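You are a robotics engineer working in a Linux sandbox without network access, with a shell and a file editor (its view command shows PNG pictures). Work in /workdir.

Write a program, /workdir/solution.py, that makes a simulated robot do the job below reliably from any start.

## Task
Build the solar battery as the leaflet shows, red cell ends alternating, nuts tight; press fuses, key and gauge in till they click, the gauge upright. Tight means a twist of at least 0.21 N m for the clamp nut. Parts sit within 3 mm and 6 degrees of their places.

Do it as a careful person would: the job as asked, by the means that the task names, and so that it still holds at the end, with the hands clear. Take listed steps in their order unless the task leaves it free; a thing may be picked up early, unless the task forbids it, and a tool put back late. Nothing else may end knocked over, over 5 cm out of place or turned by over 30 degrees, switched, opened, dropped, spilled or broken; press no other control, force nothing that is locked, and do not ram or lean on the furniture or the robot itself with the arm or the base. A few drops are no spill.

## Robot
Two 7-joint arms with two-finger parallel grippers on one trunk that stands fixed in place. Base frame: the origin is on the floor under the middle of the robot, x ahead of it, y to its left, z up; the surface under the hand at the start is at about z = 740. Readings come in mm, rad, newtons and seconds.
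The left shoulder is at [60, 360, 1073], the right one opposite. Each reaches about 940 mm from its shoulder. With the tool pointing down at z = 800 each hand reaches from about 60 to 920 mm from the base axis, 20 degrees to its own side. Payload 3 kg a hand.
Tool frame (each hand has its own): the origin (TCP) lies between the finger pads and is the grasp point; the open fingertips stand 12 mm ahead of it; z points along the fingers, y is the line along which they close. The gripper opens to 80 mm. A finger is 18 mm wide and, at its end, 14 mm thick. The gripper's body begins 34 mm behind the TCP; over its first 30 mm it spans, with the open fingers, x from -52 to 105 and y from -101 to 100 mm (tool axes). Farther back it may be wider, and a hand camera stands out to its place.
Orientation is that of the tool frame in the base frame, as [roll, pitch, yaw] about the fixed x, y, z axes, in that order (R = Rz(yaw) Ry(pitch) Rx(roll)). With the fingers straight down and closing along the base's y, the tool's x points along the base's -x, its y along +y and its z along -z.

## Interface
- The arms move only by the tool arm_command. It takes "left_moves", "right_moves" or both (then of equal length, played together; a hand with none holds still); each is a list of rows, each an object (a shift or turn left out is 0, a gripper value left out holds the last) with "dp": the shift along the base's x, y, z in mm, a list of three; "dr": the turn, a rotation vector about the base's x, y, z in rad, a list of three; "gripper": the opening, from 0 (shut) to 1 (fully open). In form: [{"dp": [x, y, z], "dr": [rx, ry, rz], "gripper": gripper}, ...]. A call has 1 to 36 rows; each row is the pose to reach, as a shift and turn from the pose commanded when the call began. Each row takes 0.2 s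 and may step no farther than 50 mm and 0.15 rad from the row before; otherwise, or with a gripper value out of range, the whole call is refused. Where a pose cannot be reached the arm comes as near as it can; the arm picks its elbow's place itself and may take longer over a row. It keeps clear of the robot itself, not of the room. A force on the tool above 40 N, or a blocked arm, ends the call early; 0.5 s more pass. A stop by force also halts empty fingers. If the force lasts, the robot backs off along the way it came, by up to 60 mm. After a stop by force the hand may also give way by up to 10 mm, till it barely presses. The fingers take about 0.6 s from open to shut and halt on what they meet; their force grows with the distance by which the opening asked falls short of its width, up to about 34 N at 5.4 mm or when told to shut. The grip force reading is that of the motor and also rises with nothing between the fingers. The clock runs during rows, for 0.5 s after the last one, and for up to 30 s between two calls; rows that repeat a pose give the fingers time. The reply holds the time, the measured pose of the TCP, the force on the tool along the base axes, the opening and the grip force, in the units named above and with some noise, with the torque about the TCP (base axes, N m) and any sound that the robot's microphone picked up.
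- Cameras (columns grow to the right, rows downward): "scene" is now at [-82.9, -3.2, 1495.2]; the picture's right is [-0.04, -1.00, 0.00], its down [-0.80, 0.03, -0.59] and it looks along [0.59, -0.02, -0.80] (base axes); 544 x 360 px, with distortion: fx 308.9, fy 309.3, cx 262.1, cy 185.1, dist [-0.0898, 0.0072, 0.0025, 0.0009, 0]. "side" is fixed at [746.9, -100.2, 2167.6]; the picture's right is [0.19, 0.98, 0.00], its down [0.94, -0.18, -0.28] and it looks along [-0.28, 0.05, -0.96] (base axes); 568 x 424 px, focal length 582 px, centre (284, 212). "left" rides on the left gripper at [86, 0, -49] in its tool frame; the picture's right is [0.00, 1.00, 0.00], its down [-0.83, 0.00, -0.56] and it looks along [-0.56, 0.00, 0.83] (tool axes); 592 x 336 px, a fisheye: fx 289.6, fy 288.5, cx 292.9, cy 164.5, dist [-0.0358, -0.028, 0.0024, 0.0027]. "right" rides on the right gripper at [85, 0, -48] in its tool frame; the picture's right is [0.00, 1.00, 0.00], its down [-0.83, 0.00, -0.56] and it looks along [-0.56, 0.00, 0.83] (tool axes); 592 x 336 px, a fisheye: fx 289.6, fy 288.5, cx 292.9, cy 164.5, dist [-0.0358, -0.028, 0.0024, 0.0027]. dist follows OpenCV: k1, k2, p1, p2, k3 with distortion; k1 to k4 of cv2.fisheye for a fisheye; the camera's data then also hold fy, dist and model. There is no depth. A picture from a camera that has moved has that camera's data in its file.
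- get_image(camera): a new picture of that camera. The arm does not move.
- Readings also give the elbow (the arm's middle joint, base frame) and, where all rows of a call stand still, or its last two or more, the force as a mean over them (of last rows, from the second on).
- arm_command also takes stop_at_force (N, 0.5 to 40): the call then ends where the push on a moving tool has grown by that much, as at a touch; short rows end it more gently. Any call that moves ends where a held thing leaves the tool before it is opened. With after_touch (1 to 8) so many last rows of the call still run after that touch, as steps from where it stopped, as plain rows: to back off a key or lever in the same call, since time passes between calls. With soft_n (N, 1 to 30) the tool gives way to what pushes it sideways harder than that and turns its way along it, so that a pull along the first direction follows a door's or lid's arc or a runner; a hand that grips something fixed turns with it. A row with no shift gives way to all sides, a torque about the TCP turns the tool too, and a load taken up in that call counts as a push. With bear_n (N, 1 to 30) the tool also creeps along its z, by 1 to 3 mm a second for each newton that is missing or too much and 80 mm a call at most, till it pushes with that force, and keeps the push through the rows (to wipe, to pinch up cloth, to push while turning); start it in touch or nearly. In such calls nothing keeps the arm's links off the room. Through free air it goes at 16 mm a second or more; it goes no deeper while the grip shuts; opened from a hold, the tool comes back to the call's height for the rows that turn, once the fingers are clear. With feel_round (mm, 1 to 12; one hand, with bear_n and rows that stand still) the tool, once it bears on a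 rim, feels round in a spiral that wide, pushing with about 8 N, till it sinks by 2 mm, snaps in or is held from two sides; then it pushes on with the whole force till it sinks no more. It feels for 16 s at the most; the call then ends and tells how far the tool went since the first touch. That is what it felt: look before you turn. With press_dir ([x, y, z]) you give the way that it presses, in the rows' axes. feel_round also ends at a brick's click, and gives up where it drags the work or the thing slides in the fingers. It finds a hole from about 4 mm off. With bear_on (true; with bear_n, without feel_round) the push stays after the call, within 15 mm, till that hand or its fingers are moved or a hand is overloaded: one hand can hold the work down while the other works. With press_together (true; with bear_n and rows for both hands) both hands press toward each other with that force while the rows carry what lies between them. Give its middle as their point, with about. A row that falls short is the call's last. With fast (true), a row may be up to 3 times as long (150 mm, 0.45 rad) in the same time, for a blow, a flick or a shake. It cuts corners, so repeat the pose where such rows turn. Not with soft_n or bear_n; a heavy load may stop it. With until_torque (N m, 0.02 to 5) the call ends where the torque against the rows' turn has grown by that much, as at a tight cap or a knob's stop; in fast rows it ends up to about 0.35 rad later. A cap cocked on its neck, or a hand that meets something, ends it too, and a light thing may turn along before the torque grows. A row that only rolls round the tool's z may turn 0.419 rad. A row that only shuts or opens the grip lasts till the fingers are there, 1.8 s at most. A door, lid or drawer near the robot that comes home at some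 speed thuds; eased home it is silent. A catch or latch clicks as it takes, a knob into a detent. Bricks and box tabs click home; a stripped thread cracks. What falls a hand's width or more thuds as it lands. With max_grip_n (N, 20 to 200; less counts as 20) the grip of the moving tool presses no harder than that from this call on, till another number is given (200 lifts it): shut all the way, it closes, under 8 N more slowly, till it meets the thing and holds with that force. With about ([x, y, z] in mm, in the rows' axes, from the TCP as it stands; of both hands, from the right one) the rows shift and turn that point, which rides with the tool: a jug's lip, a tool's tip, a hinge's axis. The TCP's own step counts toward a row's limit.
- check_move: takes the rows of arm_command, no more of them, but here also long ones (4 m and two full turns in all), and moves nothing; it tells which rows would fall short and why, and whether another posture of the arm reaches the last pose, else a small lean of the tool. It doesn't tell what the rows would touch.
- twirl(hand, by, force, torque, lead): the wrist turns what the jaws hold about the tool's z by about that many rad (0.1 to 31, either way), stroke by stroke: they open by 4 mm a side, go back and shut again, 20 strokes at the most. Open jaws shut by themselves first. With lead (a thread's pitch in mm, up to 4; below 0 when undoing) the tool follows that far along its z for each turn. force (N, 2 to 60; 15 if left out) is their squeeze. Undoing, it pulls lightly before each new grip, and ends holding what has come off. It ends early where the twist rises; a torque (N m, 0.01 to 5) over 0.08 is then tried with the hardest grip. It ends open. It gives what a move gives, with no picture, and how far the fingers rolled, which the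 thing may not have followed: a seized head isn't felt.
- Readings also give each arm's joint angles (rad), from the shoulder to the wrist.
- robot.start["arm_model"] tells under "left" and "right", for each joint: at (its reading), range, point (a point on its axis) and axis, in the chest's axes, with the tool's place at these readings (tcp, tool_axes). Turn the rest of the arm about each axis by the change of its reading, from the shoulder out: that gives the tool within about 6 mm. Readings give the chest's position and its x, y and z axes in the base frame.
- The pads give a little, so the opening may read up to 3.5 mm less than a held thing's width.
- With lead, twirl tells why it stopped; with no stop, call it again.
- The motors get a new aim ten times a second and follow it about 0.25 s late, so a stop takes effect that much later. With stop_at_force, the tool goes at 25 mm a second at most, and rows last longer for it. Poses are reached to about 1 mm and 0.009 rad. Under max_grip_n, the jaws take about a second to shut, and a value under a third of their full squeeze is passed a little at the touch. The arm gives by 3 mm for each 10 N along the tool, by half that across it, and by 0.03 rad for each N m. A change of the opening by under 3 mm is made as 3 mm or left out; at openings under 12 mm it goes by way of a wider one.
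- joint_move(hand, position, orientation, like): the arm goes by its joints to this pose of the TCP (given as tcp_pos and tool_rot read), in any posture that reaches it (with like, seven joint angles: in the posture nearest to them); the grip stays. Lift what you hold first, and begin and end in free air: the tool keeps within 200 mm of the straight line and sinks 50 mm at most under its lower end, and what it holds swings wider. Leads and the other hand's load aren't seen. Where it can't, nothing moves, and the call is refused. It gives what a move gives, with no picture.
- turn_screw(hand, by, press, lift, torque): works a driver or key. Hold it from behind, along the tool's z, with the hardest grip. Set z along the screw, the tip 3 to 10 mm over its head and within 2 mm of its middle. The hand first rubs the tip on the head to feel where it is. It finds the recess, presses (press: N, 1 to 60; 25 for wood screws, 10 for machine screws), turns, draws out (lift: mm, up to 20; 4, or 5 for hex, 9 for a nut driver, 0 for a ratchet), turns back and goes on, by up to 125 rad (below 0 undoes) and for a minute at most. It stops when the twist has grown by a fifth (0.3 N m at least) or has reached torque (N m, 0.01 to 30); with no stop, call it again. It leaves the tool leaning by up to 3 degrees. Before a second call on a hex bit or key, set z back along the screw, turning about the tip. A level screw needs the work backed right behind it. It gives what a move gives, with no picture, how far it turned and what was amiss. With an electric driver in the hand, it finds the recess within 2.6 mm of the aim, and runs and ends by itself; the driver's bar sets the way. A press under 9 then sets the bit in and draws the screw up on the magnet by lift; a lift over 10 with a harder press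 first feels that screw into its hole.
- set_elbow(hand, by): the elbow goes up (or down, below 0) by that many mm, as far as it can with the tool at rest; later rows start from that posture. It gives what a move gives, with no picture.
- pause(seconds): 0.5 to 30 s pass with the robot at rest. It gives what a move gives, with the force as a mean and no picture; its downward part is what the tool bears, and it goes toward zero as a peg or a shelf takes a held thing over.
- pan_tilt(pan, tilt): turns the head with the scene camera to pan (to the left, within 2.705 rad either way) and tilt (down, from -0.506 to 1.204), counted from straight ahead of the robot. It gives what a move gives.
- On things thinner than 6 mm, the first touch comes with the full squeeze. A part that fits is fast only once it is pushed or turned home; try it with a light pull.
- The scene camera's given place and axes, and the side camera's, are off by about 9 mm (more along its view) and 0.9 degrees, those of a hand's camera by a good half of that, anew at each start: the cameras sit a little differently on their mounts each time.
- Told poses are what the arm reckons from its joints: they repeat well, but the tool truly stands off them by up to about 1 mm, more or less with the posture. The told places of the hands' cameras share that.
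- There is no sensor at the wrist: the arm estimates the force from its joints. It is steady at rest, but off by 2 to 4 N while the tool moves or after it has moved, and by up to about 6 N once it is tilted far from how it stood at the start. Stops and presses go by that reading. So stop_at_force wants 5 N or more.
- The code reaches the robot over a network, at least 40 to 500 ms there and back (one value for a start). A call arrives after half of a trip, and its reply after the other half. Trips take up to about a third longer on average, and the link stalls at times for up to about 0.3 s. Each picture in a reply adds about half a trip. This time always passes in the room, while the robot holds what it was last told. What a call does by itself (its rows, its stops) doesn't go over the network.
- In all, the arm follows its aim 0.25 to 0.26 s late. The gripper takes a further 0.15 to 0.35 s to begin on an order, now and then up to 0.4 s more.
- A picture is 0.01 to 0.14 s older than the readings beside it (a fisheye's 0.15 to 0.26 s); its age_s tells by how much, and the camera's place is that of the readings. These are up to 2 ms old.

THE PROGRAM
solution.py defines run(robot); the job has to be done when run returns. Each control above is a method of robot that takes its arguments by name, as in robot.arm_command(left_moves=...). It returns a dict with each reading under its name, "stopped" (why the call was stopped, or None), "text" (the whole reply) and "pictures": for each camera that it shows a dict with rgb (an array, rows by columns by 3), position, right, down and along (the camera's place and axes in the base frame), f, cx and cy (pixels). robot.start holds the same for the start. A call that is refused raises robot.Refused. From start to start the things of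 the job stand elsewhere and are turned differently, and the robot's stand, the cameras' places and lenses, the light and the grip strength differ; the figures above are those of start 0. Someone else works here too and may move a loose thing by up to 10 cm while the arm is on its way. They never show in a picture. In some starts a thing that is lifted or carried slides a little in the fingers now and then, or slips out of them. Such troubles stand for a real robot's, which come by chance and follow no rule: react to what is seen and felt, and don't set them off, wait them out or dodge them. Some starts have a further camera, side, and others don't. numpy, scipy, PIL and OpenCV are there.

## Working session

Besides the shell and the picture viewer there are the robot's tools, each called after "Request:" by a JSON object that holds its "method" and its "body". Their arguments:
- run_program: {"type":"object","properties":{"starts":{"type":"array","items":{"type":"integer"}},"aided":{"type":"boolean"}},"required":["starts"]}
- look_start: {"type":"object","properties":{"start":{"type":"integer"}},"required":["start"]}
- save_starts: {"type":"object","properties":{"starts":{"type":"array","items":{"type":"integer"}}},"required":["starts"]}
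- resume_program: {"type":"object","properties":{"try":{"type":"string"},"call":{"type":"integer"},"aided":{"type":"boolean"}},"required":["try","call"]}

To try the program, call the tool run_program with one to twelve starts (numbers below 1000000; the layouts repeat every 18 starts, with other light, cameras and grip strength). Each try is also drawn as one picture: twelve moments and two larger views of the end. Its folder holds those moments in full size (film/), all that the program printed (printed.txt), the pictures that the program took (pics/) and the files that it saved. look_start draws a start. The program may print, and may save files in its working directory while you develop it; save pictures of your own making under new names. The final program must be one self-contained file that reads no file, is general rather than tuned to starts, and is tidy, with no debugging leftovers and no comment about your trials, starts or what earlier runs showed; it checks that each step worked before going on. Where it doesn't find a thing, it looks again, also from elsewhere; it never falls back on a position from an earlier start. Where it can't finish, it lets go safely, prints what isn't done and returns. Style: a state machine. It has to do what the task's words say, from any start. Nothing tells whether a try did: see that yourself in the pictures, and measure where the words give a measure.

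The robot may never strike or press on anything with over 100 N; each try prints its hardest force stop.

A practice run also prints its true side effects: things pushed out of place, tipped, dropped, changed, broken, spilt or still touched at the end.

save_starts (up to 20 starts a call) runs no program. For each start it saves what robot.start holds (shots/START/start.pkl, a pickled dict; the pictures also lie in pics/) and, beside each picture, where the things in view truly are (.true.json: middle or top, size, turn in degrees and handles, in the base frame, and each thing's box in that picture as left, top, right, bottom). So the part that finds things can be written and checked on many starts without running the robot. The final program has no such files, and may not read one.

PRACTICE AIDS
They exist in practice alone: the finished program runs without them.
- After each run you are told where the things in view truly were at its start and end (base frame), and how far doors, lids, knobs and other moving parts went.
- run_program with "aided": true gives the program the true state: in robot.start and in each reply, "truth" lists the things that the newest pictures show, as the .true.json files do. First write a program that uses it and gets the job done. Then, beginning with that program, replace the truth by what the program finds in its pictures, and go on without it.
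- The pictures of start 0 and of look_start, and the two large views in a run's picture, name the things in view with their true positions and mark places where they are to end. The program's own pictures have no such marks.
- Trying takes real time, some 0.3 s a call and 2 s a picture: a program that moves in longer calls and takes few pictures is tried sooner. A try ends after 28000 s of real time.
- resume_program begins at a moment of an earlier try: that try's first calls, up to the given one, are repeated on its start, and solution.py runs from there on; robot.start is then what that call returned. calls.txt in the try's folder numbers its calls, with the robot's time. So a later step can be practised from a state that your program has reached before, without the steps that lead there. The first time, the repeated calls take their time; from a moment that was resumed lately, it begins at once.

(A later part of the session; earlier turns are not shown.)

Request:
{"method": "run_program", "body": {"starts": [96,97,98,99,100,101,102,103,104,105,106,107]}}

```text
start 96: the program ran to its end; ended at 1349 s after 617 calls; force stops 0; side effects: none; picture: runs/030_start96/film.png
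truly, at the start (base frame, mm): battery cell middle [651.0, 71.0, 798.0], turned -156.0 degrees; battery cell middle [437.0, 364.0, 798.0], turned 81.0 degrees; battery cell middle [405.0, 275.0, 798.0], turned 102.0 degrees; battery cell middle [623.0, 389.0, 798.0], turned 168.0 degrees; insulating plate middle [606.0, 290.0, 782.0], turned -112.0 degrees; copper link middle [354.0, -357.0, 749.0], turned 179.0 degrees; insulating plate middle [589.0, 248.0, 782.0], turned -112.0 degrees; copper link middle [523.0, -262.0, 749.0], turned 23.0 degrees; insulating plate middle [572.0, 207.0, 782.0], turned -112.0 degrees; copper link middle [792.0, -249.0, 749.0], turned -177.0 degrees; red terminal middle [580.0, -417.0, 761.0], turned 65.0 degrees; black terminal middle [456.0, -358.0, 761.0], turned -145.0 degrees; pressure plate middle [388.0, 42.0, 746.0], turned -95.0 degrees; clamp nut middle [372.0, -300.0, 748.0], turned 51.0 degrees; clamp nut middle [714.0, -432.0, 748.0], turned -66.0 degrees; red fuse middle [522.0, -355.0, 744.0], turned 69.0 degrees
truly, at the end (base frame, mm): battery cell middle [569.0, 66.0, 806.0], turned -90.0 degrees; battery cell middle [570.0, -22.0, 806.0], turned -90.0 degrees; battery cell middle [569.0, -67.0, 806.0], turned 90.0 degrees; battery cell middle [569.0, 22.0, 806.0], turned 90.0 degrees; insulating plate middle [569.0, -44.0, 785.0], turned 90.0 degrees; copper link middle [555.0, 0.0, 865.0], turned -90.0 degrees; insulating plate middle [569.0, 0.0, 785.0], turned -90.0 degrees; copper link middle [584.0, 45.0, 865.0], turned 90.0 degrees; insulating plate middle [570.0, 43.0, 785.0], turned -90.0 degrees; copper link middle [585.0, -44.0, 865.0], turned 90.0 degrees; red terminal middle [554.0, 66.0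, 877.0], turned 65.0 degrees; black terminal middle [554.0, -66.0, 877.0], turned -145.0 degrees; pressure plate middle [570.0, 0.0, 881.0], turned -90.0 degrees; clamp nut middle [569.0, -110.0, 896.0], turned 20.0 degrees; clamp nut middle [569.0, 110.0, 896.0], turned -98.0 degrees; red fuse middle [489.0, 97.0, 777.0], turned 90.0 degrees
red fuse: in place and clicked
blue fuse: in place and clicked
yellow fuse: in place and clicked
key: in place and clicked
gauge: in place and clicked
insulating plate: in place
insulating plate: in place
insulating plate: in place
cell: in place
cell: in place
cell: in place
cell: in place
link: in place
link: in place
link: in place
red terminal: in place
black terminal: in place
pressure plate: in place
nut: in place and tight
nut: in place and tight
the battery is built

start 97: the program ran to its end; ended at 1321 s after 620 calls; force stops 0; side effects: none; picture: runs/030_start97/film.png
truly, at the start (base frame, mm): battery cell middle [623.0, 106.0, 798.0], turned 167.0 degrees; battery cell middle [298.0, 224.0, 798.0], turned -26.0 degrees; battery cell middle [461.0, 492.0, 798.0], turned -63.0 degrees; battery cell middle [509.0, 204.0, 798.0], turned -51.0 degrees; insulating plate middle [393.0, 286.0, 782.0], turned -85.0 degrees; copper link middle [672.0, -250.0, 749.0], turned 61.0 degrees; insulating plate middle [397.0, 241.0, 782.0], turned -85.0 degrees; copper link middle [447.0, -199.0, 749.0], turned -28.0 degrees; insulating plate middle [402.0, 196.0, 782.0], turned -85.0 degrees; copper link middle [488.0, -266.0, 749.0], turned 59.0 degrees; red terminal middle [626.0, -208.0, 761.0], turned -93.0 degrees; black terminal middle [357.0, -294.0, 761.0], turned 37.0 degrees; pressure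 plate middle [285.0, 35.0, 746.0], turned -90.0 degrees; clamp nut middle [402.0, -351.0, 748.0], turned -158.0 degrees; clamp nut middle [462.0, -408.0, 748.0], turned 114.0 degrees; red fuse middle [307.0, -143.0, 744.0], turned -88.0 degrees
truly, at the end (base frame, mm): battery cell middle [520.0, 21.0, 806.0], turned 90.0 degrees; battery cell middle [520.0, -67.0, 806.0], turned 90.0 degrees; battery cell middle [519.0, -22.0, 806.0], turned -90.0 degrees; battery cell middle [519.0, 66.0, 806.0], turned -90.0 degrees; insulating plate middle [520.0, 44.0, 785.0], turned -90.0 degrees; copper link middle [535.0, -44.0, 865.0], turned 90.0 degrees; insulating plate middle [520.0, 0.0, 785.0], turned 90.0 degrees; copper link middle [505.0, 0.0, 865.0], turned -90.0 degrees; insulating plate middle [519.0, -44.0, 785.0], turned -90.0 degrees; copper link middle [536.0, 44.0, 865.0], turned 91.0 degrees; red terminal middle [505.0, 66.0, 877.0], turned -93.0 degrees; black terminal middle [506.0, -66.0, 877.0], turned -173.0 degrees; pressure plate middle [520.0, -1.0, 881.0], turned -90.0 degrees; clamp nut middle [519.0, -110.0, 896.0], turned 169.0 degrees; clamp nut middle [520.0, 110.0, 896.0], turned 81.0 degrees; red fuse middle [440.0, 99.0, 777.0], turned -90.0 degrees
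red fuse: in place and clicked
blue fuse: in place and clicked
yellow fuse: in place and clicked
key: in place and clicked
gauge: in place and clicked
insulating plate: in place
insulating plate: in place
insulating plate: in place
cell: in place
cell: in place
cell: in place
cell: in place
link: in place
link: in place
link: in place
red terminal: in place
black terminal: in place
pressure plate: in place
nut: in place and tight
nut: in place and tight
the battery is built

start 98: the program ran to its end; ended at 1394 s after 610 calls; force stops 0; side effects: none; picture: runs/030_start98/film.png
truly, at the start (base frame, mm): battery cell middle [679.0, 59.0, 798.0], turned -175.0 degrees; battery cell middle [552.0, 315.0, 798.0], turned 86.0 degrees; battery cell middle [326.0, 391.0, 798.0], turned 67.0 degrees; battery cell middle [638.0, 536.0, 798.0], turned -97.0 degrees; insulating plate middle [416.0, 481.0, 782.0], turned -80.0 degrees; copper link middle [431.0, -67.0, 749.0], turned -107.0 degrees; insulating plate middle [424.0, 437.0, 782.0], turned -80.0 degrees; copper link middle [759.0, -161.0, 749.0], turned 126.0 degrees; insulating plate middle [432.0, 393.0, 782.0], turned -80.0 degrees; copper link middle [388.0, -284.0, 749.0], turned -132.0 degrees; red terminal middle [386.0, -30.0, 761.0], turned 26.0 degrees; black terminal middle [402.0, -212.0, 761.0], turned -10.0 degrees; pressure plate middle [345.0, 186.0, 746.0], turned -93.0 degrees; clamp nut middle [336.0, -33.0, 748.0], turned -94.0 degrees; clamp nut middle [434.0, -359.0, 748.0], turned 120.0 degrees; red fuse middle [449.0, -289.0, 744.0], turned -96.0 degrees
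truly, at the end (base frame, mm): battery cell middle [570.0, 172.0, 806.0], turned 90.0 degrees; battery cell middle [570.0, 128.0, 806.0], turned -90.0 degrees; battery cell middle [570.0, 84.0, 806.0], turned 90.0 degrees; battery cell middle [570.0, 216.0, 806.0], turned -90.0 degrees; insulating plate middle [570.0, 194.0, 785.0], turned -90.0 degrees; copper link middle [586.0, 194.0, 865.0], turned -90.0 degrees; insulating plate middle [569.0, 150.0, 785.0], turned 90.0 degrees; copper link middle [585.0, 106.0, 865.0], turned 90.0 degrees; insulating plate middle [570.0, 106.0, 785.0], turned 90.0 degrees; copper link middle [555.0, 151.0, 865.0], turned -90.0 degrees; red terminal middle [556.0, 216.0, 877.0], turned 26.0 degrees; black terminal middle [555.0, 83.0, 877.0], turned -10.0 degrees; pressure plate middle [570.0, 150.0, 881.0], turned -90.0 degrees; clamp nut middle [570.0, 260.0, 896.0], turned -126.0 degrees; clamp nut middle [570.0, 40.0, 896.0], turned 88.0 degrees; red fuse middle [490.0, 247.0, 777.0], turned 90.0 degrees
red fuse: in place and clicked
blue fuse: in place and clicked
yellow fuse: in place and clicked
key: in place and clicked
gauge: in place and clicked
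insulating plate: in place
insulating plate: in place
insulating plate: in place
cell: in place
cell: in place
cell: in place
cell: in place
link: in place
link: in place
link: in place
red terminal: in place
black terminal: in place
pressure plate: in place
nut: in place and tight
nut: in place and tight
the battery is built

start 99: the program ran to its end; ended at 1475 s after 659 calls; force stops 0; side effects: none; picture: runs/030_start99/film.png
truly, at the start (base frame, mm): battery cell middle [608.0, -76.0, 798.0], turned 9.0 degrees; battery cell middle [336.0, 361.0, 798.0], turned -165.0 degrees; battery cell middle [599.0, 82.0, 798.0], turned -7.0 degrees; battery cell middle [525.0, 212.0, 798.0], turned 170.0 degrees; insulating plate middle [421.0, 342.0, 782.0], turned -84.0 degrees; copper link middle [441.0, -490.0, 749.0], turned -52.0 degrees; insulating plate middle [426.0, 297.0, 782.0], turned -84.0 degrees; copper link middle [426.0, -257.0, 749.0], turned 11.0 degrees; insulating plate middle [431.0, 252.0, 782.0], turned -84.0 degrees; copper link middle [716.0, -266.0, 749.0], turned -172.0 degrees; red terminal middle [356.0, -163.0, 761.0], turned 130.0 degrees; black terminal middle [537.0, -435.0, 761.0], turned -102.0 degrees; pressure plate middle [336.0, 40.0, 746.0], turned 98.0 degrees; clamp nut middle [302.0, -412.0, 748.0], turned -148.0 degrees; clamp nut middle [409.0, -313.0, 748.0], turned -134.0 degrees; red fuse middle [289.0, -194.0, 744.0], turned 144.0 degrees
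truly, at the end (base frame, mm): battery cell middle [517.0, 18.0, 806.0], turned 88.0 degrees; battery cell middle [515.0, -71.0, 806.0], turned 89.0 degrees; battery cell middle [515.0, -26.0, 806.0], turned -92.0 degrees; battery cell middle [518.0, 62.0, 806.0], turned -91.0 degrees; insulating plate middle [515.0, -48.0, 785.0], turned 88.0 degrees; insulating plate middle [518.0, 39.0, 785.0], turned -91.0 degrees; copper link middle [502.0, -3.0, 865.0], turned 88.0 degrees; insulating plate middle [516.0, -4.0, 785.0], turned 89.0 degrees; red terminal middle [503.0, 62.0, 877.0], turned 128.0 degrees; black terminal middle [500.0, -70.0, 877.0], turned -103.0 degrees; pressure plate middle [516.0, -5.0, 881.0], turned -92.0 degrees; clamp nut middle [513.0, -114.0, 896.0], turned 123.0 degrees; clamp nut middle [519.0, 105.0, 896.0], turned -166.0 degrees; red fuse middle [439.0, 96.0, 777.0], turned -92.0 degrees; blue fuse middle [438.0, 50.0, 777.0], turned 89.0 degrees; yellow fuse middle [436.0, 4.0, 777.0], turned 88.0 degrees
red fuse: in place and clicked
blue fuse: in place and clicked
yellow fuse: in place and clicked
key: in place and clicked
gauge: in place and clicked
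insulating plate: in place
insulating plate: in place
insulating plate: in place
cell: in place
cell: in place
cell: in place
cell: in place
link: in place
link: in place
link: in place
red terminal: in place
black terminal: in place
pressure plate: in place
nut: in place and tight
nut: in place and tight
the battery is built

start 100: the program ran to its end; ended at 1518 s after 611 calls; force stops 0; side effects: none; picture: runs/030_start100/film.png
truly, at the start (base frame, mm): battery cell middle [650.0, 549.0, 798.0], turned -26.0 degrees; battery cell middle [665.0, 361.0, 798.0], turned 132.0 degrees; battery cell middle [723.0, 464.0, 798.0], turned 150.0 degrees; battery cell middle [839.0, 475.0, 798.0], turned -43.0 degrees; insulating plate middle [492.0, 500.0, 782.0], turned -78.0 degrees; copper link middle [508.0, -69.0, 749.0], turned -6.0 degrees; insulating plate middle [502.0, 456.0, 782.0], turned -78.0 degrees; copper link middle [386.0, 15.0, 749.0], turned -117.0 degrees; insulating plate middle [511.0, 412.0, 782.0], turned -78.0 degrees; copper link middle [440.0, -292.0, 749.0], turned 159.0 degrees; red terminal middle [488.0, -174.0, 761.0], turned 116.0 degrees; black terminal middle [740.0, 137.0, 761.0], turned 134.0 degrees; pressure plate middle [401.0, 238.0, 746.0], turned 97.0 degrees; clamp nut middle [581.0, -302.0, 748.0], turned 87.0 degrees; clamp nut middle [835.0, -170.0, 748.0], turned 85.0 degrees; red fuse middle [459.0, -17.0, 744.0], turned 45.0 degrees
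truly, at the end (base frame, mm): battery cell middle [621.0, 216.0, 806.0], turned -90.0 degrees; battery cell middle [620.0, 83.0, 806.0], turned 90.0 degrees; battery cell middle [620.0, 172.0, 806.0], turned 90.0 degrees; battery cell middle [620.0, 128.0, 806.0], turned -90.0 degrees; insulating plate middle [619.0, 106.0, 785.0], turned -90.0 degrees; copper link middle [605.0, 150.0, 865.0], turned -90.0 degrees; insulating plate middle [621.0, 194.0, 785.0], turned 90.0 degrees; copper link middle [636.0, 194.0, 865.0], turned -90.0 degrees; insulating plate middle [620.0, 150.0, 785.0], turned -90.0 degrees; copper link middle [636.0, 106.0, 865.0], turned 90.0 degrees; red terminal middle [607.0, 216.0, 877.0], turned 116.0 degrees; black terminal middle [604.0, 83.0, 877.0], turned 134.0 degrees; pressure plate middle [620.0, 150.0, 881.0], turned -90.0 degrees; clamp nut middle [620.0, 260.0, 896.0], turned 60.0 degrees; clamp nut middle [620.0, 40.0, 896.0], turned 60.0 degrees; red fuse middle [540.0, 248.0, 777.0], turned -90.0 degrees
red fuse: in place and clicked
blue fuse: in place and clicked
yellow fuse: in place and clicked
key: in place and clicked
gauge: in place and clicked
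insulating plate: in place
insulating plate: in place
insulating plate: in place
cell: in place
cell: in place
cell: in place
cell: in place
link: in place
link: in place
link: in place
red terminal: in place
black terminal: in place
pressure plate: in place
nut: in place and tight
nut: in place and tight
the battery is built

start 101: the program ran to its end; ended at 1168 s after 502 calls; force stops 0; side effects: none; picture: runs/030_start101/film.png
truly, at the start (base frame, mm): battery cell middle [627.0, 479.0, 798.0], turned -175.0 degrees; battery cell middle [369.0, 360.0, 798.0], turned 148.0 degrees; battery cell middle [445.0, 627.0, 798.0], turned 154.0 degrees; battery cell middle [614.0, 328.0, 798.0], turned 85.0 degrees; insulating plate middle [463.0, 523.0, 782.0], turned -90.0 degrees; copper link middle [337.0, -48.0, 749.0], turned 18.0 degrees; insulating plate middle [463.0, 478.0, 782.0], turned -90.0 degrees; copper link middle [452.0, -186.0, 749.0], turned -44.0 degrees; insulating plate middle [463.0, 433.0, 782.0], turned -90.0 degrees; copper link middle [269.0, -251.0, 749.0], turned -90.0 degrees; red terminal middle [434.0, -26.0, 761.0], turned -93.0 degrees; black terminal middle [424.0, -121.0, 761.0], turned -151.0 degrees; pressure plate middle [342.0, 128.0, 746.0], turned 92.0 degrees; clamp nut middle [509.0, -292.0, 748.0], turned -163.0 degrees; clamp nut middle [572.0, -281.0, 748.0], turned -43.0 degrees; red fuse middle [342.0, -124.0, 744.0], turned 176.0 degrees
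truly, at the end (base frame, mm): battery cell middle [596.0, 133.0, 757.0], turned -170.0 degrees; battery cell middle [520.0, 128.0, 806.0], turned -91.0 degrees; battery cell middle [521.0, 172.0, 806.0], turned 90.0 degrees; battery cell middle [520.0, 216.0, 806.0], turned -90.0 degrees; insulating plate middle [521.0, 194.0, 785.0], turned -90.0 degrees; copper link middle [337.0, -48.0, 749.0], turned 18.0 degrees; insulating plate middle [520.0, 150.0, 785.0], turned -90.0 degrees; copper link middle [452.0, -186.0, 749.0], turned -44.0 degrees; insulating plate middle [520.0, 106.0, 785.0], turned -90.0 degrees; copper link middle [269.0, -251.0, 749.0], turned -90.0 degrees; red terminal middle [434.0, -26.0, 761.0], turned -93.0 degrees; black terminal middle [424.0, -121.0, 761.0], turned -151.0 degrees; pressure plate middle [660.0, -261.0, 746.0], turned 90.0 degrees; clamp nut middle [509.0, -292.0, 748.0], turned -163.0 degrees; clamp nut middle [572.0, -281.0, 748.0], turned -43.0 degrees; red fuse middle [440.0, 248.0, 777.0], turned -90.0 degrees
red fuse: in place and clicked
blue fuse: in place and clicked
yellow fuse: in place and clicked
key: in place and clicked
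gauge: in place and clicked
insulating plate: in place
insulating plate: in place
insulating plate: in place
cell: in place
cell: in place
cell: the left arm was stopped: stopped in row 11 (left hand): the held thing left the tool; the commanded pose is now the measured one
cell: in place
cell: no hand can take it to its place
cell: no hand can take it to its place
cell: no hand can take it to its place
cell: no hand can take it to its place
cell: no hand can take it to its place
cell: no hand can take it to its place
cell: no hand can take it to its place
cell: no hand can take it to its place
not done: cell, link, link, link, red terminal, black terminal, pressure plate, nut, nut

start 102: the program ran to its end; ended at 1341 s after 642 calls; force stops 0; side effects: none; picture: runs/030_start102/film.png
truly, at the start (base frame, mm): battery cell middle [634.0, 369.0, 798.0], turned -160.0 degrees; battery cell middle [376.0, 146.0, 798.0], turned 0.0 degrees; battery cell middle [609.0, 156.0, 798.0], turned 7.0 degrees; battery cell middle [614.0, 239.0, 798.0], turned 59.0 degrees; insulating plate middle [467.0, 228.0, 782.0], turned -61.0 degrees; copper link middle [461.0, -295.0, 749.0], turned -97.0 degrees; insulating plate middle [488.0, 189.0, 782.0], turned -61.0 degrees; copper link middle [755.0, -41.0, 749.0], turned 78.0 degrees; insulating plate middle [510.0, 149.0, 782.0], turned -61.0 degrees; copper link middle [531.0, -228.0, 749.0], turned 29.0 degrees; red terminal middle [530.0, -276.0, 761.0], turned -95.0 degrees; black terminal middle [509.0, -508.0, 761.0], turned -67.0 degrees; pressure plate middle [415.0, -89.0, 746.0], turned 83.0 degrees; clamp nut middle [615.0, -461.0, 748.0], turned 99.0 degrees; clamp nut middle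 [426.0, -439.0, 748.0], turned 164.0 degrees; red fuse middle [518.0, -344.0, 744.0], turned -113.0 degrees
truly, at the end (base frame, mm): battery cell middle [620.0, -72.0, 806.0], turned -90.0 degrees; battery cell middle [621.0, -28.0, 806.0], turned 90.0 degrees; battery cell middle [620.0, -116.0, 806.0], turned 90.0 degrees; battery cell middle [620.0, 16.0, 806.0], turned -90.0 degrees; insulating plate middle [620.0, -94.0, 785.0], turned -90.0 degrees; copper link middle [605.0, -49.0, 865.0], turned -90.0 degrees; insulating plate middle [620.0, -6.0, 785.0], turned -90.0 degrees; copper link middle [635.0, -95.0, 865.0], turned -90.0 degrees; insulating plate middle [620.0, -50.0, 785.0], turned -90.0 degrees; copper link middle [636.0, -6.0, 865.0], turned 90.0 degrees; red terminal middle [606.0, 17.0, 877.0], turned -96.0 degrees; black terminal middle [606.0, -116.0, 877.0], turned -66.0 degrees; pressure plate middle [620.0, -49.0, 881.0], turned -90.0 degrees; clamp nut middle [620.0, 60.0, 896.0], turned 74.0 degrees; clamp nut middle [620.0, -160.0, 896.0], turned 138.0 degrees; red fuse middle [540.0, 47.0, 777.0], turned -90.0 degrees
red fuse: in place and clicked
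blue fuse: in place and clicked
yellow fuse: the yellow fuse is not where it was
yellow fuse: in place and clicked
key: in place and clicked
gauge: in place and clicked
insulating plate: in place
insulating plate: in place
insulating plate: in place
cell: in place
cell: in place
cell: in place
cell: in place
link: in place
link: in place
link: in place
red terminal: in place
black terminal: in place
pressure plate: in place
nut: in place and tight
nut: in place and tight
the battery is built

start 103: the program ran to its end; ended at 1559 s after 670 calls; force stops 0; side effects: none; picture: runs/030_start103/film.png
truly, at the start (base frame, mm): battery cell middle [560.0, 222.0, 798.0], turned 113.0 degrees; battery cell middle [376.0, 405.0, 798.0], turned 155.0 degrees; battery cell middle [501.0, 355.0, 798.0], turned 25.0 degrees; battery cell middle [643.0, 363.0, 798.0], turned 105.0 degrees; insulating plate middle [347.0, 311.0, 782.0], turned -66.0 degrees; copper link middle [328.0, -323.0, 749.0], turned -110.0 degrees; insulating plate middle [365.0, 270.0, 782.0], turned -66.0 degrees; copper link middle [267.0, -163.0, 749.0], turned 90.0 degrees; insulating plate middle [384.0, 229.0, 782.0], turned -66.0 degrees; copper link middle [357.0, -234.0, 749.0], turned 62.0 degrees; red terminal middle [695.0, -294.0, 761.0], turned -21.0 degrees; black terminal middle [489.0, -287.0, 761.0], turned 34.0 degrees; pressure plate middle [314.0, 17.0, 746.0], turned -81.0 degrees; clamp nut middle [759.0, -190.0, 748.0], turned -68.0 degrees; clamp nut middle [342.0, -400.0, 748.0], turned 93.0 degrees; red fuse middle [477.0, -186.0, 744.0], turned 90.0 degrees
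truly, at the end (base frame, mm): battery cell middle [520.0, 22.0, 806.0], turned 90.0 degrees; battery cell middle [520.0, -67.0, 806.0], turned 90.0 degrees; battery cell middle [519.0, 66.0, 806.0], turned -90.0 degrees; battery cell middle [520.0, -22.0, 806.0], turned -90.0 degrees; insulating plate middle [519.0, -44.0, 785.0], turned -90.0 degrees; copper link middle [535.0, -44.0, 865.0], turned -90.0 degrees; insulating plate middle [520.0, 0.0, 785.0], turned -90.0 degrees; copper link middle [535.0, 43.0, 865.0], turned 90.0 degrees; insulating plate middle [520.0, 44.0, 785.0], turned -90.0 degrees; copper link middle [505.0, 1.0, 865.0], turned 90.0 degrees; red terminal middle [505.0, 66.0, 877.0], turned -21.0 degrees; black terminal middle [505.0, -66.0, 877.0], turned 33.0 degrees; pressure plate middle [520.0, 1.0, 881.0], turned -90.0 degrees; clamp nut middle [520.0, -110.0, 896.0], turned -95.0 degrees; clamp nut middle [520.0, 110.0, 896.0], turned 67.0 degrees; red fuse middle [440.0, 98.0, 777.0], turned -89.0 degrees
red fuse: in place and clicked
blue fuse: in place and clicked
yellow fuse: the yellow fuse is not where it was
yellow fuse: in place and clicked
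key: in place and clicked
gauge: in place and clicked
insulating plate: in place
insulating plate: in place
insulating plate: in place
cell: in place
cell: in place
cell: in place
cell: in place
link: in place
link: in place
link: in place
red terminal: in place
black terminal: in place
pressure plate: in place
nut: in place and tight
nut: in place and tight
the battery is built

start 104: the program ran to its end; ended at 1541 s after 664 calls; force stops 0; side effects: none; picture: runs/030_start104/film.png
truly, at the start (base frame, mm): battery cell middle [721.0, 144.0, 798.0], turned -21.0 degrees; battery cell middle [676.0, 328.0, 798.0], turned 146.0 degrees; battery cell middle [751.0, 418.0, 798.0], turned -63.0 degrees; battery cell middle [495.0, 467.0, 798.0], turned 59.0 degrees; insulating plate middle [495.0, 369.0, 782.0], turned -75.0 degrees; copper link middle [572.0, -187.0, 749.0], turned -149.0 degrees; insulating plate middle [507.0, 325.0, 782.0], turned -75.0 degrees; copper link middle [707.0, -317.0, 749.0], turned -26.0 degrees; insulating plate middle [519.0, 282.0, 782.0], turned -75.0 degrees; copper link middle [541.0, -98.0, 749.0], turned 113.0 degrees; red terminal middle [367.0, 98.0, 761.0], turned -91.0 degrees; black terminal middle [379.0, -325.0, 761.0], turned 152.0 degrees; pressure plate middle [427.0, 66.0, 746.0], turned -90.0 degrees; clamp nut middle [567.0, -251.0, 748.0], turned 23.0 degrees; clamp nut middle [470.0, -127.0, 748.0], turned 149.0 degrees; red fuse middle [517.0, -327.0, 744.0], turned 175.0 degrees
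truly, at the end (base frame, mm): battery cell middle [619.0, 33.0, 806.0], turned 90.0 degrees; battery cell middle [619.0, 122.0, 806.0], turned 90.0 degrees; battery cell middle [619.0, 78.0, 806.0], turned -90.0 degrees; battery cell middle [620.0, 166.0, 806.0], turned -91.0 degrees; insulating plate middle [619.0, 56.0, 785.0], turned -90.0 degrees; copper link middle [604.0, 101.0, 865.0], turned -90.0 degrees; insulating plate middle [620.0, 143.0, 785.0], turned 90.0 degrees; copper link middle [634.0, 56.0, 865.0], turned 90.0 degrees; insulating plate middle [619.0, 99.0, 785.0], turned -90.0 degrees; copper link middle [636.0, 144.0, 865.0], turned 89.0 degrees; red terminal middle [606.0, 165.0, 877.0], turned -109.0 degrees; black terminal middle [605.0, 33.0, 877.0], turned 34.0 degrees; pressure plate middle [620.0, 99.0, 881.0], turned -91.0 degrees; clamp nut middle [619.0, -11.0, 896.0], turned -8.0 degrees; clamp nut middle [620.0, 209.0, 896.0], turned 116.0 degrees; red fuse middle [540.0, 198.0, 777.0], turned 90.0 degrees
red fuse: in place and clicked
blue fuse: in place and clicked
yellow fuse: in place and clicked
key: in place and clicked
gauge: in place and clicked
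insulating plate: in place
insulating plate: in place
insulating plate: in place
cell: in place
cell: in place
cell: in place
cell: in place
link: in place
link: in place
link: in place
red terminal: in place
black terminal: in place
pressure plate: the left arm was stopped: stopped in row 3 (left hand): the held thing left the tool; the commanded pose is now the measured one
pressure plate: in place
nut: in place and tight
nut: in place and tight
the battery is built

start 105: the program ran to its end; ended at 1571 s after 694 calls; force stops 0; side effects: none; picture: runs/030_start105/film.png
truly, at the start (base frame, mm): battery cell middle [461.0, 344.0, 798.0], turned 41.0 degrees; battery cell middle [413.0, 424.0, 798.0], turned 171.0 degrees; battery cell middle [650.0, 230.0, 798.0], turned -85.0 degrees; battery cell middle [573.0, 309.0, 798.0], turned -166.0 degrees; insulating plate middle [460.0, 215.0, 782.0], turned -84.0 degrees; copper link middle [308.0, -16.0, 749.0], turned -174.0 degrees; insulating plate middle [465.0, 171.0, 782.0], turned -84.0 degrees; copper link middle [609.0, -84.0, 749.0], turned 51.0 degrees; insulating plate middle [470.0, 126.0, 782.0], turned -84.0 degrees; copper link middle [677.0, -479.0, 749.0], turned 4.0 degrees; red terminal middle [279.0, -96.0, 761.0], turned -47.0 degrees; black terminal middle [335.0, -243.0, 761.0], turned 141.0 degrees; pressure plate middle [294.0, 180.0, 746.0], turned -80.0 degrees; clamp nut middle [334.0, -469.0, 748.0], turned 127.0 degrees; clamp nut middle [631.0, -212.0, 748.0], turned -143.0 degrees; red fuse middle [411.0, -264.0, 744.0], turned 47.0 degrees
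truly, at the end (base frame, mm): battery cell middle [519.0, -116.0, 806.0], turned 90.0 degrees; battery cell middle [519.0, -27.0, 806.0], turned 90.0 degrees; battery cell middle [520.0, -71.0, 806.0], turned -90.0 degrees; battery cell middle [521.0, 17.0, 806.0], turned -90.0 degrees; insulating plate middle [520.0, -49.0, 785.0], turned -90.0 degrees; copper link middle [535.0, -6.0, 865.0], turned -90.0 degrees; insulating plate middle [520.0, -6.0, 785.0], turned -90.0 degrees; copper link middle [535.0, -94.0, 865.0], turned 90.0 degrees; insulating plate middle [520.0, -93.0, 785.0], turned -90.0 degrees; copper link middle [505.0, -49.0, 865.0], turned 90.0 degrees; red terminal middle [505.0, 17.0, 877.0], turned -46.0 degrees; black terminal middle [505.0, -116.0, 877.0], turned -159.0 degrees; pressure plate middle [520.0, -50.0, 881.0], turned -90.0 degrees; clamp nut middle [420.0, -441.0, 748.0], turned -52.0 degrees; clamp nut middle [520.0, 60.0, 896.0], turned -171.0 degrees; red fuse middle [440.0, 48.0, 777.0], turned -90.0 degrees
red fuse: in place and clicked
blue fuse: in place and clicked
yellow fuse: in place and clicked
key: in place and clicked
gauge: in place and clicked
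insulating plate: in place
insulating plate: in place
insulating plate: in place
cell: in place
cell: in place
cell: in place
cell: in place
link: in place
link: in place
link: in place
red terminal: in place
black terminal: in place
pressure plate: in place
nut: in place and tight
nut: the right arm was stopped: out of reach
nut: the right arm was stopped: out of reach
nut: the right arm was stopped: out of reach
nut: the right arm was stopped: stopped in row 4 (right hand): the arm was blocked (arm near the robot's body); the commanded pose is now the measured one
nut: the right arm was stopped: out of reach
nut: the right arm was stopped: stopped in row 2 (right hand): the arm was blocked (arm near the robot's body); the commanded pose is now the measured one
nut: the right arm was stopped: out of reach
nut: the right arm was stopped: out of reach
nut: the right arm was stopped: out of reach
not done: nut

start 106: the program ran to its end; ended at 1507 s after 710 calls; force stops 0; side effects: none; picture: runs/030_start106/film.png
truly, at the start (base frame, mm): battery cell middle [856.0, 448.0, 798.0], turned 18.0 degrees; battery cell middle [661.0, 461.0, 798.0], turned 147.0 degrees; battery cell middle [674.0, 237.0, 798.0], turned -100.0 degrees; battery cell middle [690.0, 313.0, 798.0], turned 166.0 degrees; insulating plate middle [566.0, 349.0, 782.0], turned -94.0 degrees; copper link middle [510.0, -416.0, 749.0], turned 25.0 degrees; insulating plate middle [562.0, 304.0, 782.0], turned -94.0 degrees; copper link middle [587.0, -319.0, 749.0], turned 142.0 degrees; insulating plate middle [559.0, 259.0, 782.0], turned -94.0 degrees; copper link middle [495.0, -220.0, 749.0], turned 64.0 degrees; red terminal middle [760.0, -145.0, 761.0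], turned 36.0 degrees; black terminal middle [635.0, -146.0, 761.0], turned -51.0 degrees; pressure plate middle [463.0, 317.0, 746.0], turned -85.0 degrees; clamp nut middle [684.0, -407.0, 748.0], turned 31.0 degrees; clamp nut middle [507.0, -344.0, 748.0], turned -51.0 degrees; red fuse middle [763.0, -20.0, 744.0], turned -48.0 degrees
truly, at the end (base frame, mm): battery cell middle [671.0, -16.0, 806.0], turned 90.0 degrees; battery cell middle [670.0, 73.0, 806.0], turned 90.0 degrees; battery cell middle [670.0, 117.0, 806.0], turned -90.0 degrees; battery cell middle [670.0, 28.0, 806.0], turned -90.0 degrees; insulating plate middle [670.0, 50.0, 785.0], turned -90.0 degrees; copper link middle [686.0, 7.0, 865.0], turned 90.0 degrees; insulating plate middle [670.0, 94.0, 785.0], turned -90.0 degrees; copper link middle [685.0, 95.0, 865.0], turned -90.0 degrees; insulating plate middle [670.0, 6.0, 785.0], turned -90.0 degrees; copper link middle [656.0, 51.0, 865.0], turned 90.0 degrees; red terminal middle [655.0, 117.0, 877.0], turned 36.0 degrees; black terminal middle [655.0, -16.0, 877.0], turned -51.0 degrees; pressure plate middle [671.0, 50.0, 881.0], turned -90.0 degrees; clamp nut middle [670.0, 160.0, 896.0], turned 18.0 degrees; clamp nut middle [670.0, -60.0, 896.0], turned -82.0 degrees; red fuse middle [590.0, 148.0, 777.0], turned -90.0 degrees
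red fuse: the red fuse is not where it was
red fuse: the left arm was stopped: stopped in row 5 (left hand): the held thing left the tool; the commanded pose is now the measured one
red fuse: in place and clicked
blue fuse: in place and clicked
yellow fuse: in place and clicked
key: the key is not where it was
key: in place and clicked
gauge: in place and clicked
insulating plate: in place
insulating plate: in place
insulating plate: in place
cell: in place
cell: in place
cell: in place
cell: in place
link: in place
link: in place
link: in place
red terminal: in place
black terminal: in place
pressure plate: in place
nut: in place and tight
nut: in place and tight
the battery is built

start 107: the program ran to its end; ended at 1425 s after 596 calls; force stops 0; side effects: none; picture: runs/030_start107/film.png
truly, at the start (base frame, mm): battery cell middle [566.0, 475.0, 798.0], turned 120.0 degrees; battery cell middle [501.0, 214.0, 798.0], turned 93.0 degrees; battery cell middle [655.0, 265.0, 798.0], turned -125.0 degrees; battery cell middle [529.0, 406.0, 798.0], turned -172.0 degrees; insulating plate middle [358.0, 291.0, 782.0], turned -68.0 degrees; copper link middle [324.0, -292.0, 749.0], turned 98.0 degrees; insulating plate middle [375.0, 249.0, 782.0], turned -68.0 degrees; copper link middle [623.0, 51.0, 749.0], turned -131.0 degrees; insulating plate middle [393.0, 207.0, 782.0], turned -68.0 degrees; copper link middle [632.0, -211.0, 749.0], turned 98.0 degrees; red terminal middle [281.0, -158.0, 761.0], turned -139.0 degrees; black terminal middle [409.0, -364.0, 761.0], turned -15.0 degrees; pressure plate middle [305.0, 8.0, 746.0], turned -84.0 degrees; clamp nut middle [450.0, -448.0, 748.0], turned -8.0 degrees; clamp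 nut middle [627.0, -338.0, 748.0], turned 158.0 degrees; red fuse middle [318.0, -393.0, 744.0], turned -119.0 degrees
truly, at the end (base frame, mm): battery cell middle [519.0, -22.0, 806.0], turned -90.0 degrees; battery cell middle [519.0, -67.0, 806.0], turned 90.0 degrees; battery cell middle [519.0, 66.0, 806.0], turned -90.0 degrees; battery cell middle [520.0, 22.0, 806.0], turned 90.0 degrees; insulating plate middle [519.0, -1.0, 785.0], turned -90.0 degrees; copper link middle [505.0, 1.0, 865.0], turned 90.0 degrees; insulating plate middle [520.0, 43.0, 785.0], turned -90.0 degrees; copper link middle [534.0, 43.0, 865.0], turned -90.0 degrees; insulating plate middle [520.0, -44.0, 785.0], turned -90.0 degrees; copper link middle [535.0, -44.0, 865.0], turned 90.0 degrees; red terminal middle [505.0, 65.0, 877.0], turned -79.0 degrees; black terminal middle [505.0, -67.0, 877.0], turned -15.0 degrees; pressure plate middle [520.0, -1.0, 881.0], turned -90.0 degrees; clamp nut middle [519.0, -110.0, 896.0], turned -33.0 degrees; clamp nut middle [520.0, 110.0, 896.0], turned 128.0 degrees; red fuse middle [440.0, 97.0, 777.0], turned 90.0 degrees
red fuse: in place and clicked
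blue fuse: in place and clicked
yellow fuse: in place and clicked
key: in place and clicked
gauge: in place and clicked
insulating plate: in place
insulating plate: in place
insulating plate: in place
cell: in place
cell: in place
cell: in place
cell: in place
link: in place
link: in place
link: in place
red terminal: in place
black terminal: in place
pressure plate: in place
nut: in place and tight
nut: in place and tight
the battery is built
```

```bash
cd /workdir; ls runs/030_start105 runs/030_start101; tail -100 runs/030_start105/calls.txt | awk '{printf "%s:%s:%s ",$1,$2,substr($4,1,5)}'; echo; grep -n -B6 -A10 "out of reach" runs/025_start87/log.txt | cut -c1-330; cat src/c_hand.py src/f_room.py
```

```text
runs/030_start101:
calls.txt
film
film.png
pics
printed.txt
solution.py

runs/030_start105:
calls.txt
film
film.png
pics
printed.txt
solution.py
595:1310.9:arm_c 596:1312.7:arm_c 597:1313.1:get_i 598:1315.1:arm_c 599:1315.5:get_i 600:1321.8:arm_c 601:1326.4:arm_c 602:1326.8:get_i 603:1329.4:arm_c 604:1331.5:arm_c 605:1333.8:arm_c 606:1335.3:arm_c 607:1341.4:joint 608:1347.6:arm_c 609:1352.1:arm_c 610:1352.5:get_i 611:1356.0:arm_c 612:1356.4:get_i 613:1360.1:arm_c 614:1360.5:get_i 615:1369.9:arm_c 616:1370.3:get_i 617:1372.3:arm_c 618:1374.6:arm_c 619:1380.4:arm_c 620:1384.7:arm_c 621:1385.2:get_i 622:1388.7:arm_c 623:1389.1:get_i 624:1393.1:arm_c 625:1393.4:get_i 626:1400.9:arm_c 627:1404.5:arm_c 628:1405.0:get_i 629:1408.1:arm_c 630:1410.8:arm_c 631:1416.6:arm_c 632:1419.3:arm_c 633:1419.7:get_i 634:1423.5:arm_c 635:1423.9:get_i 636:1429.1:arm_c 637:1429.5:get_i 638:1435.6:arm_c 639:1435.9:get_i 640:1438.1:arm_c 641:1440.5:arm_c 642:1446.1:arm_c 643:1451.4:arm_c 644:1451.7:get_i 645:1455.3:arm_c 646:1455.7:get_i 647:1459.4:arm_c 648:1459.8:get_i 649:1468.0:arm_c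 650:1468.4:get_i 651:1470.6:arm_c 652:1473.2:arm_c 653:1479.1:arm_c 654:1482.6:arm_c 655:1483.0:get_i 656:1486.5:arm_c 657:1486.9:get_i 658:1491.0:arm_c 659:1491.4:get_i 660:1500.3:arm_c 661:1500.7:get_i 662:1502.6:arm_c 663:1504.9:arm_c 664:1510.9:arm_c 665:1514.4:arm_c 666:1514.8:get_i 667:1518.3:arm_c 668:1518.6:get_i 669:1524.0:arm_c 670:1524.3:get_i 671:1528.7:arm_c 672:1529.1:get_i 673:1532.0:arm_c 674:1532.4:get_i 675:1534.0:arm_c 676:1536.7:arm_c 677:1537.1:get_i 678:1539.6:arm_c 679:1540.0:get_i 680:1541.5:arm_c 681:1543.6:arm_c 682:1546.5:arm_c 683:1552.3:arm_c 684:1554.8:arm_c 685:1555.2:get_i 686:1556.9:arm_c 687:1558.9:arm_c 688:1561.3:arm_c 689:1563.2:arm_c 690:1563.6:get_i 691:1565.7:arm_c 692:1566.0:get_i 693:1569.1:arm_c 694:1570.9:arm_c 
302-      [573] twirl: fingers rolled: 0.017 | strokes: 2 | stopped: the twist at the wrist rose to the torque asked for
303-    twirl 2 [ 0.3   0.2  -0.08]
304-    case [0.38 0.81 0.22] 0.84 159
305-    check [-0.28 -0.3   0.38] [-0.9  0.6  0. ] 0.82 
306-@580 nut at [ 335. -469.  749.] right w30 p[ 0.  0. 17.] z[ 0.  0. -1.] to [ 520. -160.  887.] yaw -0.0 cpu 79
307-    sight 583 [ 0.1 -0.1 -0.5] [ 0. -0.  0.] 0.82 
308:      [584] arm_command: right hand out of reach, approached as far as the arm can: row 2 (row 2: joint 4 at its end (1 is at the shoulder); short by 12.0 mm and 0.0 rad)
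309:nut: the right arm was stopped: out of reach
310:      [585] arm_command: right hand out of reach, approached as far as the arm can: row 2 (row 2: joint 4, 7 at its end (1 is at the shoulder); short by 18.0 mm and 0.0 rad)
311:nut: the right arm was stopped: out of reach
312-    case [-0.22  0.11 -0.11] 0.69 166
313-    FOUND nut [ 334. -469.  749.] up [-0.01  0.02  1.  ] 0.9
314-@597 nut at [ 334. -469.  749.] right w30 p[ 0.  0. 17.] z[ 0.  0. -1.] to [ 520. -160.  887.] yaw 2.6 cpu 81
315-    sight 599 [-0.5  0.2 -0.6] [-0.1 -0.2 -0.6] 0.85 
316-    sight 601 [-0.7  0.5 -1.7] [ 0.  -0.1 -0.5] 0.85 
317-    sight 604 [ 0.6 -0.4  0.9] [-0.2 -0.   0.2] 0.82 
318-    in hand 606 [-0.3 -0.1 -0. ] roll 0.0 0.87 -0.45 
319-    in hand 609 [-0.   0.1 -0. ] roll 0.0 0.85 -0.44 
320-    follow [ 0.41  0.49 -0.03 -0.   -0.   -0.  ] [0.77, 0.09, 0.24, 0.13]
321-    in hand 618 [ 0. -0. -0.] roll 0.0 0.84 -0.41 


# ---------------------------------------------------------------- the hand's own shape, in its tool frame

CAMERA_PLACE, CAMERA_PITCH = np.array([86.0, 0.0, -49.0]), 0.597
CAMERA_AXIS = np.array([-math.sin(CAMERA_PITCH), 0.0, math.cos(CAMERA_PITCH)])
FINGERTIP, FULL_OPENING = 12.0, 80.0
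FINGER_MARGIN, BODY_MARGIN = 1.0, 5.0


class Hull:
    """A convex piece of the hand, given by cross sections (z, x from, x to, y from, y to) from the front back.

    side tells which finger it moves with, 0 for none.
    """

    def __init__(self, *sections, side=0):
        self.side, self.margin = side, FINGER_MARGIN if side else BODY_MARGIN
        corners = np.array([(x, y, z) for z, x0, x1, y0, y1 in sections for x in (x0, x1) for y in (y0, y1)], float)
        self.planes = np.unique(ConvexHull(corners).equations.round(5), axis=0)
        self.middle = (corners.min(0) + corners.max(0)) / 2
        self.radius = length(corners - self.middle).max()
        step = 3.5 if side else 9
        rings = [ring for a, b in zip(sections, sections[1:])
                 for ring in np.linspace(a, b, math.ceil(np.abs(np.subtract(a, b)).max() / step) + 1)]
        points = np.unique(np.vstack([lattice(fenced(*sorted(r[1:3]), step), fenced(*sorted(r[3:]), step), r[:1])
                                      for r in rings]), axis=0)
        self.skin = points[self.distance(points) > -2]

    def distance(self, points):
        return (points @ self.planes[:, :3].T + self.planes[:, 3]).max(-1)

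    def hides(self, points, eye, margin):
        height = self.planes[:, :3] @ eye + self.planes[:, 3] - margin
        slope = (points - eye) @ self.planes[:, :3].T
        t = -height / np.where(np.abs(slope) < 1e-9, 1e-9, slope)
        enter, leave = np.where(slope < 0, t, 0).max(1), np.where(slope >= 0, t, 1).min(1)
        return enter < np.minimum(leave, 1)

    def placed(self, T, opening):
        return T @ pose(Y * self.side * opening / 2)


FINGERS = [Hull(*[(z, -x, x, side * y0, side * y1) for z, x, y0, y1 in piece], side=side) for side in (-1, 1) for piece in (
    [(FINGERTIP, 9, 0, 14), (-6, 9.5, 0, 14)],
    [(-6, 9.5, 6, 14), (-23, 10.5, 11, 24.5), (-34, 10.5, 11, 24.5)])]
PALM = Hull((-33, -11, 11, -91, 91), (-48, -15, 15, -102, 102), (-72, -21, 21, -104, 104), (-140, -24, 24, -92, 92))
HAND = [*FINGERS, PALM,
        Hull((-41, -53, -28, -18, 18), (-86, -53, -28, -18, 18)),
        Hull((-44, 86, 95, -14, 14), (-59, 69, 106, -14, 14), (-76, 72, 90, -14, 14)),
        Hull((-60, 68, 80, -6, 6), (-82, 20, 74, -6, 6), (-94, 20, 34, -6, 6)),
        Hull((-76, -32, 32, -32, 32), (-100, -44, 44, -44, 44), (-200, -46, 46, -46, 46))]
HAND_SKIN = np.vstack([hull.skin for hull in HAND])
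HAND_SIDES, HAND_MARGINS = np.vstack([np.tile([hull.side, hull.margin], (len(hull.skin), 1)) for hull in HAND]).T


def hand_points(T, opening):
    return apply(T, HAND_SKIN + np.outer(HAND_SIDES, Y) * opening / 2)


# ---------------------------------------------------------------- room to move

FAR = 20.0


def gap_to(thing, points, margins=0.0):
    """How far the points stay from a thing beyond their margins, up to FAR."""
    local, shape = apply(inv(thing.T), points), thing.shape
    margins = np.broadcast_to(margins, len(points))
    near = np.all(np.abs(local - shape.middle) < shape.high - shape.middle + FAR + margins[:, None], 1)
    return (shape.distance(local[near]) - margins[near]).min(initial=FAR) if near.any() else FAR


def things_gap(a, b):
    if length(a.middle - b.middle) > a.shape.radius + b.shape.radius + FAR:
        return FAR
    return min(gap_to(q, apply(p.T, p.shape.hull)) for p, q in ((a, b), (b, a)))


def clearance(T, opening, things):
    """The spare room of a hand amid the things and over the table; below 0 the pose is too tight."""
    points = hand_points(T, opening)
    low, high = points.min(0) - FAR, points.max(0) + FAR
    least = min(FAR, (points[:, 2] - TABLE_Z - HAND_MARGINS).min() + 6) if low[2] + FAR > TABLE_Z + 0.5 else -FAR
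    for thing in things:
        middle, radius = thing.middle, thing.shape.radius
        if least > -8 and np.all((middle + radius > low) & (middle - radius < high)):
            under = points[:, 2] < middle[2] + radius + FAR
            least = min(least, gap_to(thing, points[under], HAND_MARGINS[under]))
    return least


def hands_clearance(A, opening_a, B, opening_b):
    """The spare room between two hands."""
    points, least = hand_points(A, opening_a), FAR
    for hull in HAND:
        local = apply(inv(hull.placed(B, opening_b)), points)
        near = length(local - hull.middle) < hull.radius + FAR
        least = (hull.distance(local[near]) - np.maximum(HAND_MARGINS[near], hull.margin)).min(initial=least)
    return least


def wrist_clearance(arm, joints, things):
    """The spare room of an arm's wrist and forearm."""
    points = arm.wrist(joints)
    return min([points[:, 2].min() - TABLE_Z - WRIST_RADIUS] + [gap_to(thing, points, WRIST_RADIUS) for thing in things])


def top_of(thing):
    return apply(thing.T, thing.shape.hull)[:, 2].max()


def foot_of(thing):
    return apply(thing.T, thing.shape.hull)[:, 2].min()


def level_at(points, things):
    """The height of whatever is under each of the points."""
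    level = np.full(np.shape(points)[:-1], TABLE_Z)
    for thing in things:
        start, way = apply(inv(thing.T), np.multiply(points, [1, 1, 0]) + 2000 * Z), -thing.T[2, :3]
        for solid in thing.shape.solids:
            enter, leave = solid.span(start, way)
            level = np.maximum(level, np.where(leave > enter, 2000 - enter, TABLE_Z))
    return level
```

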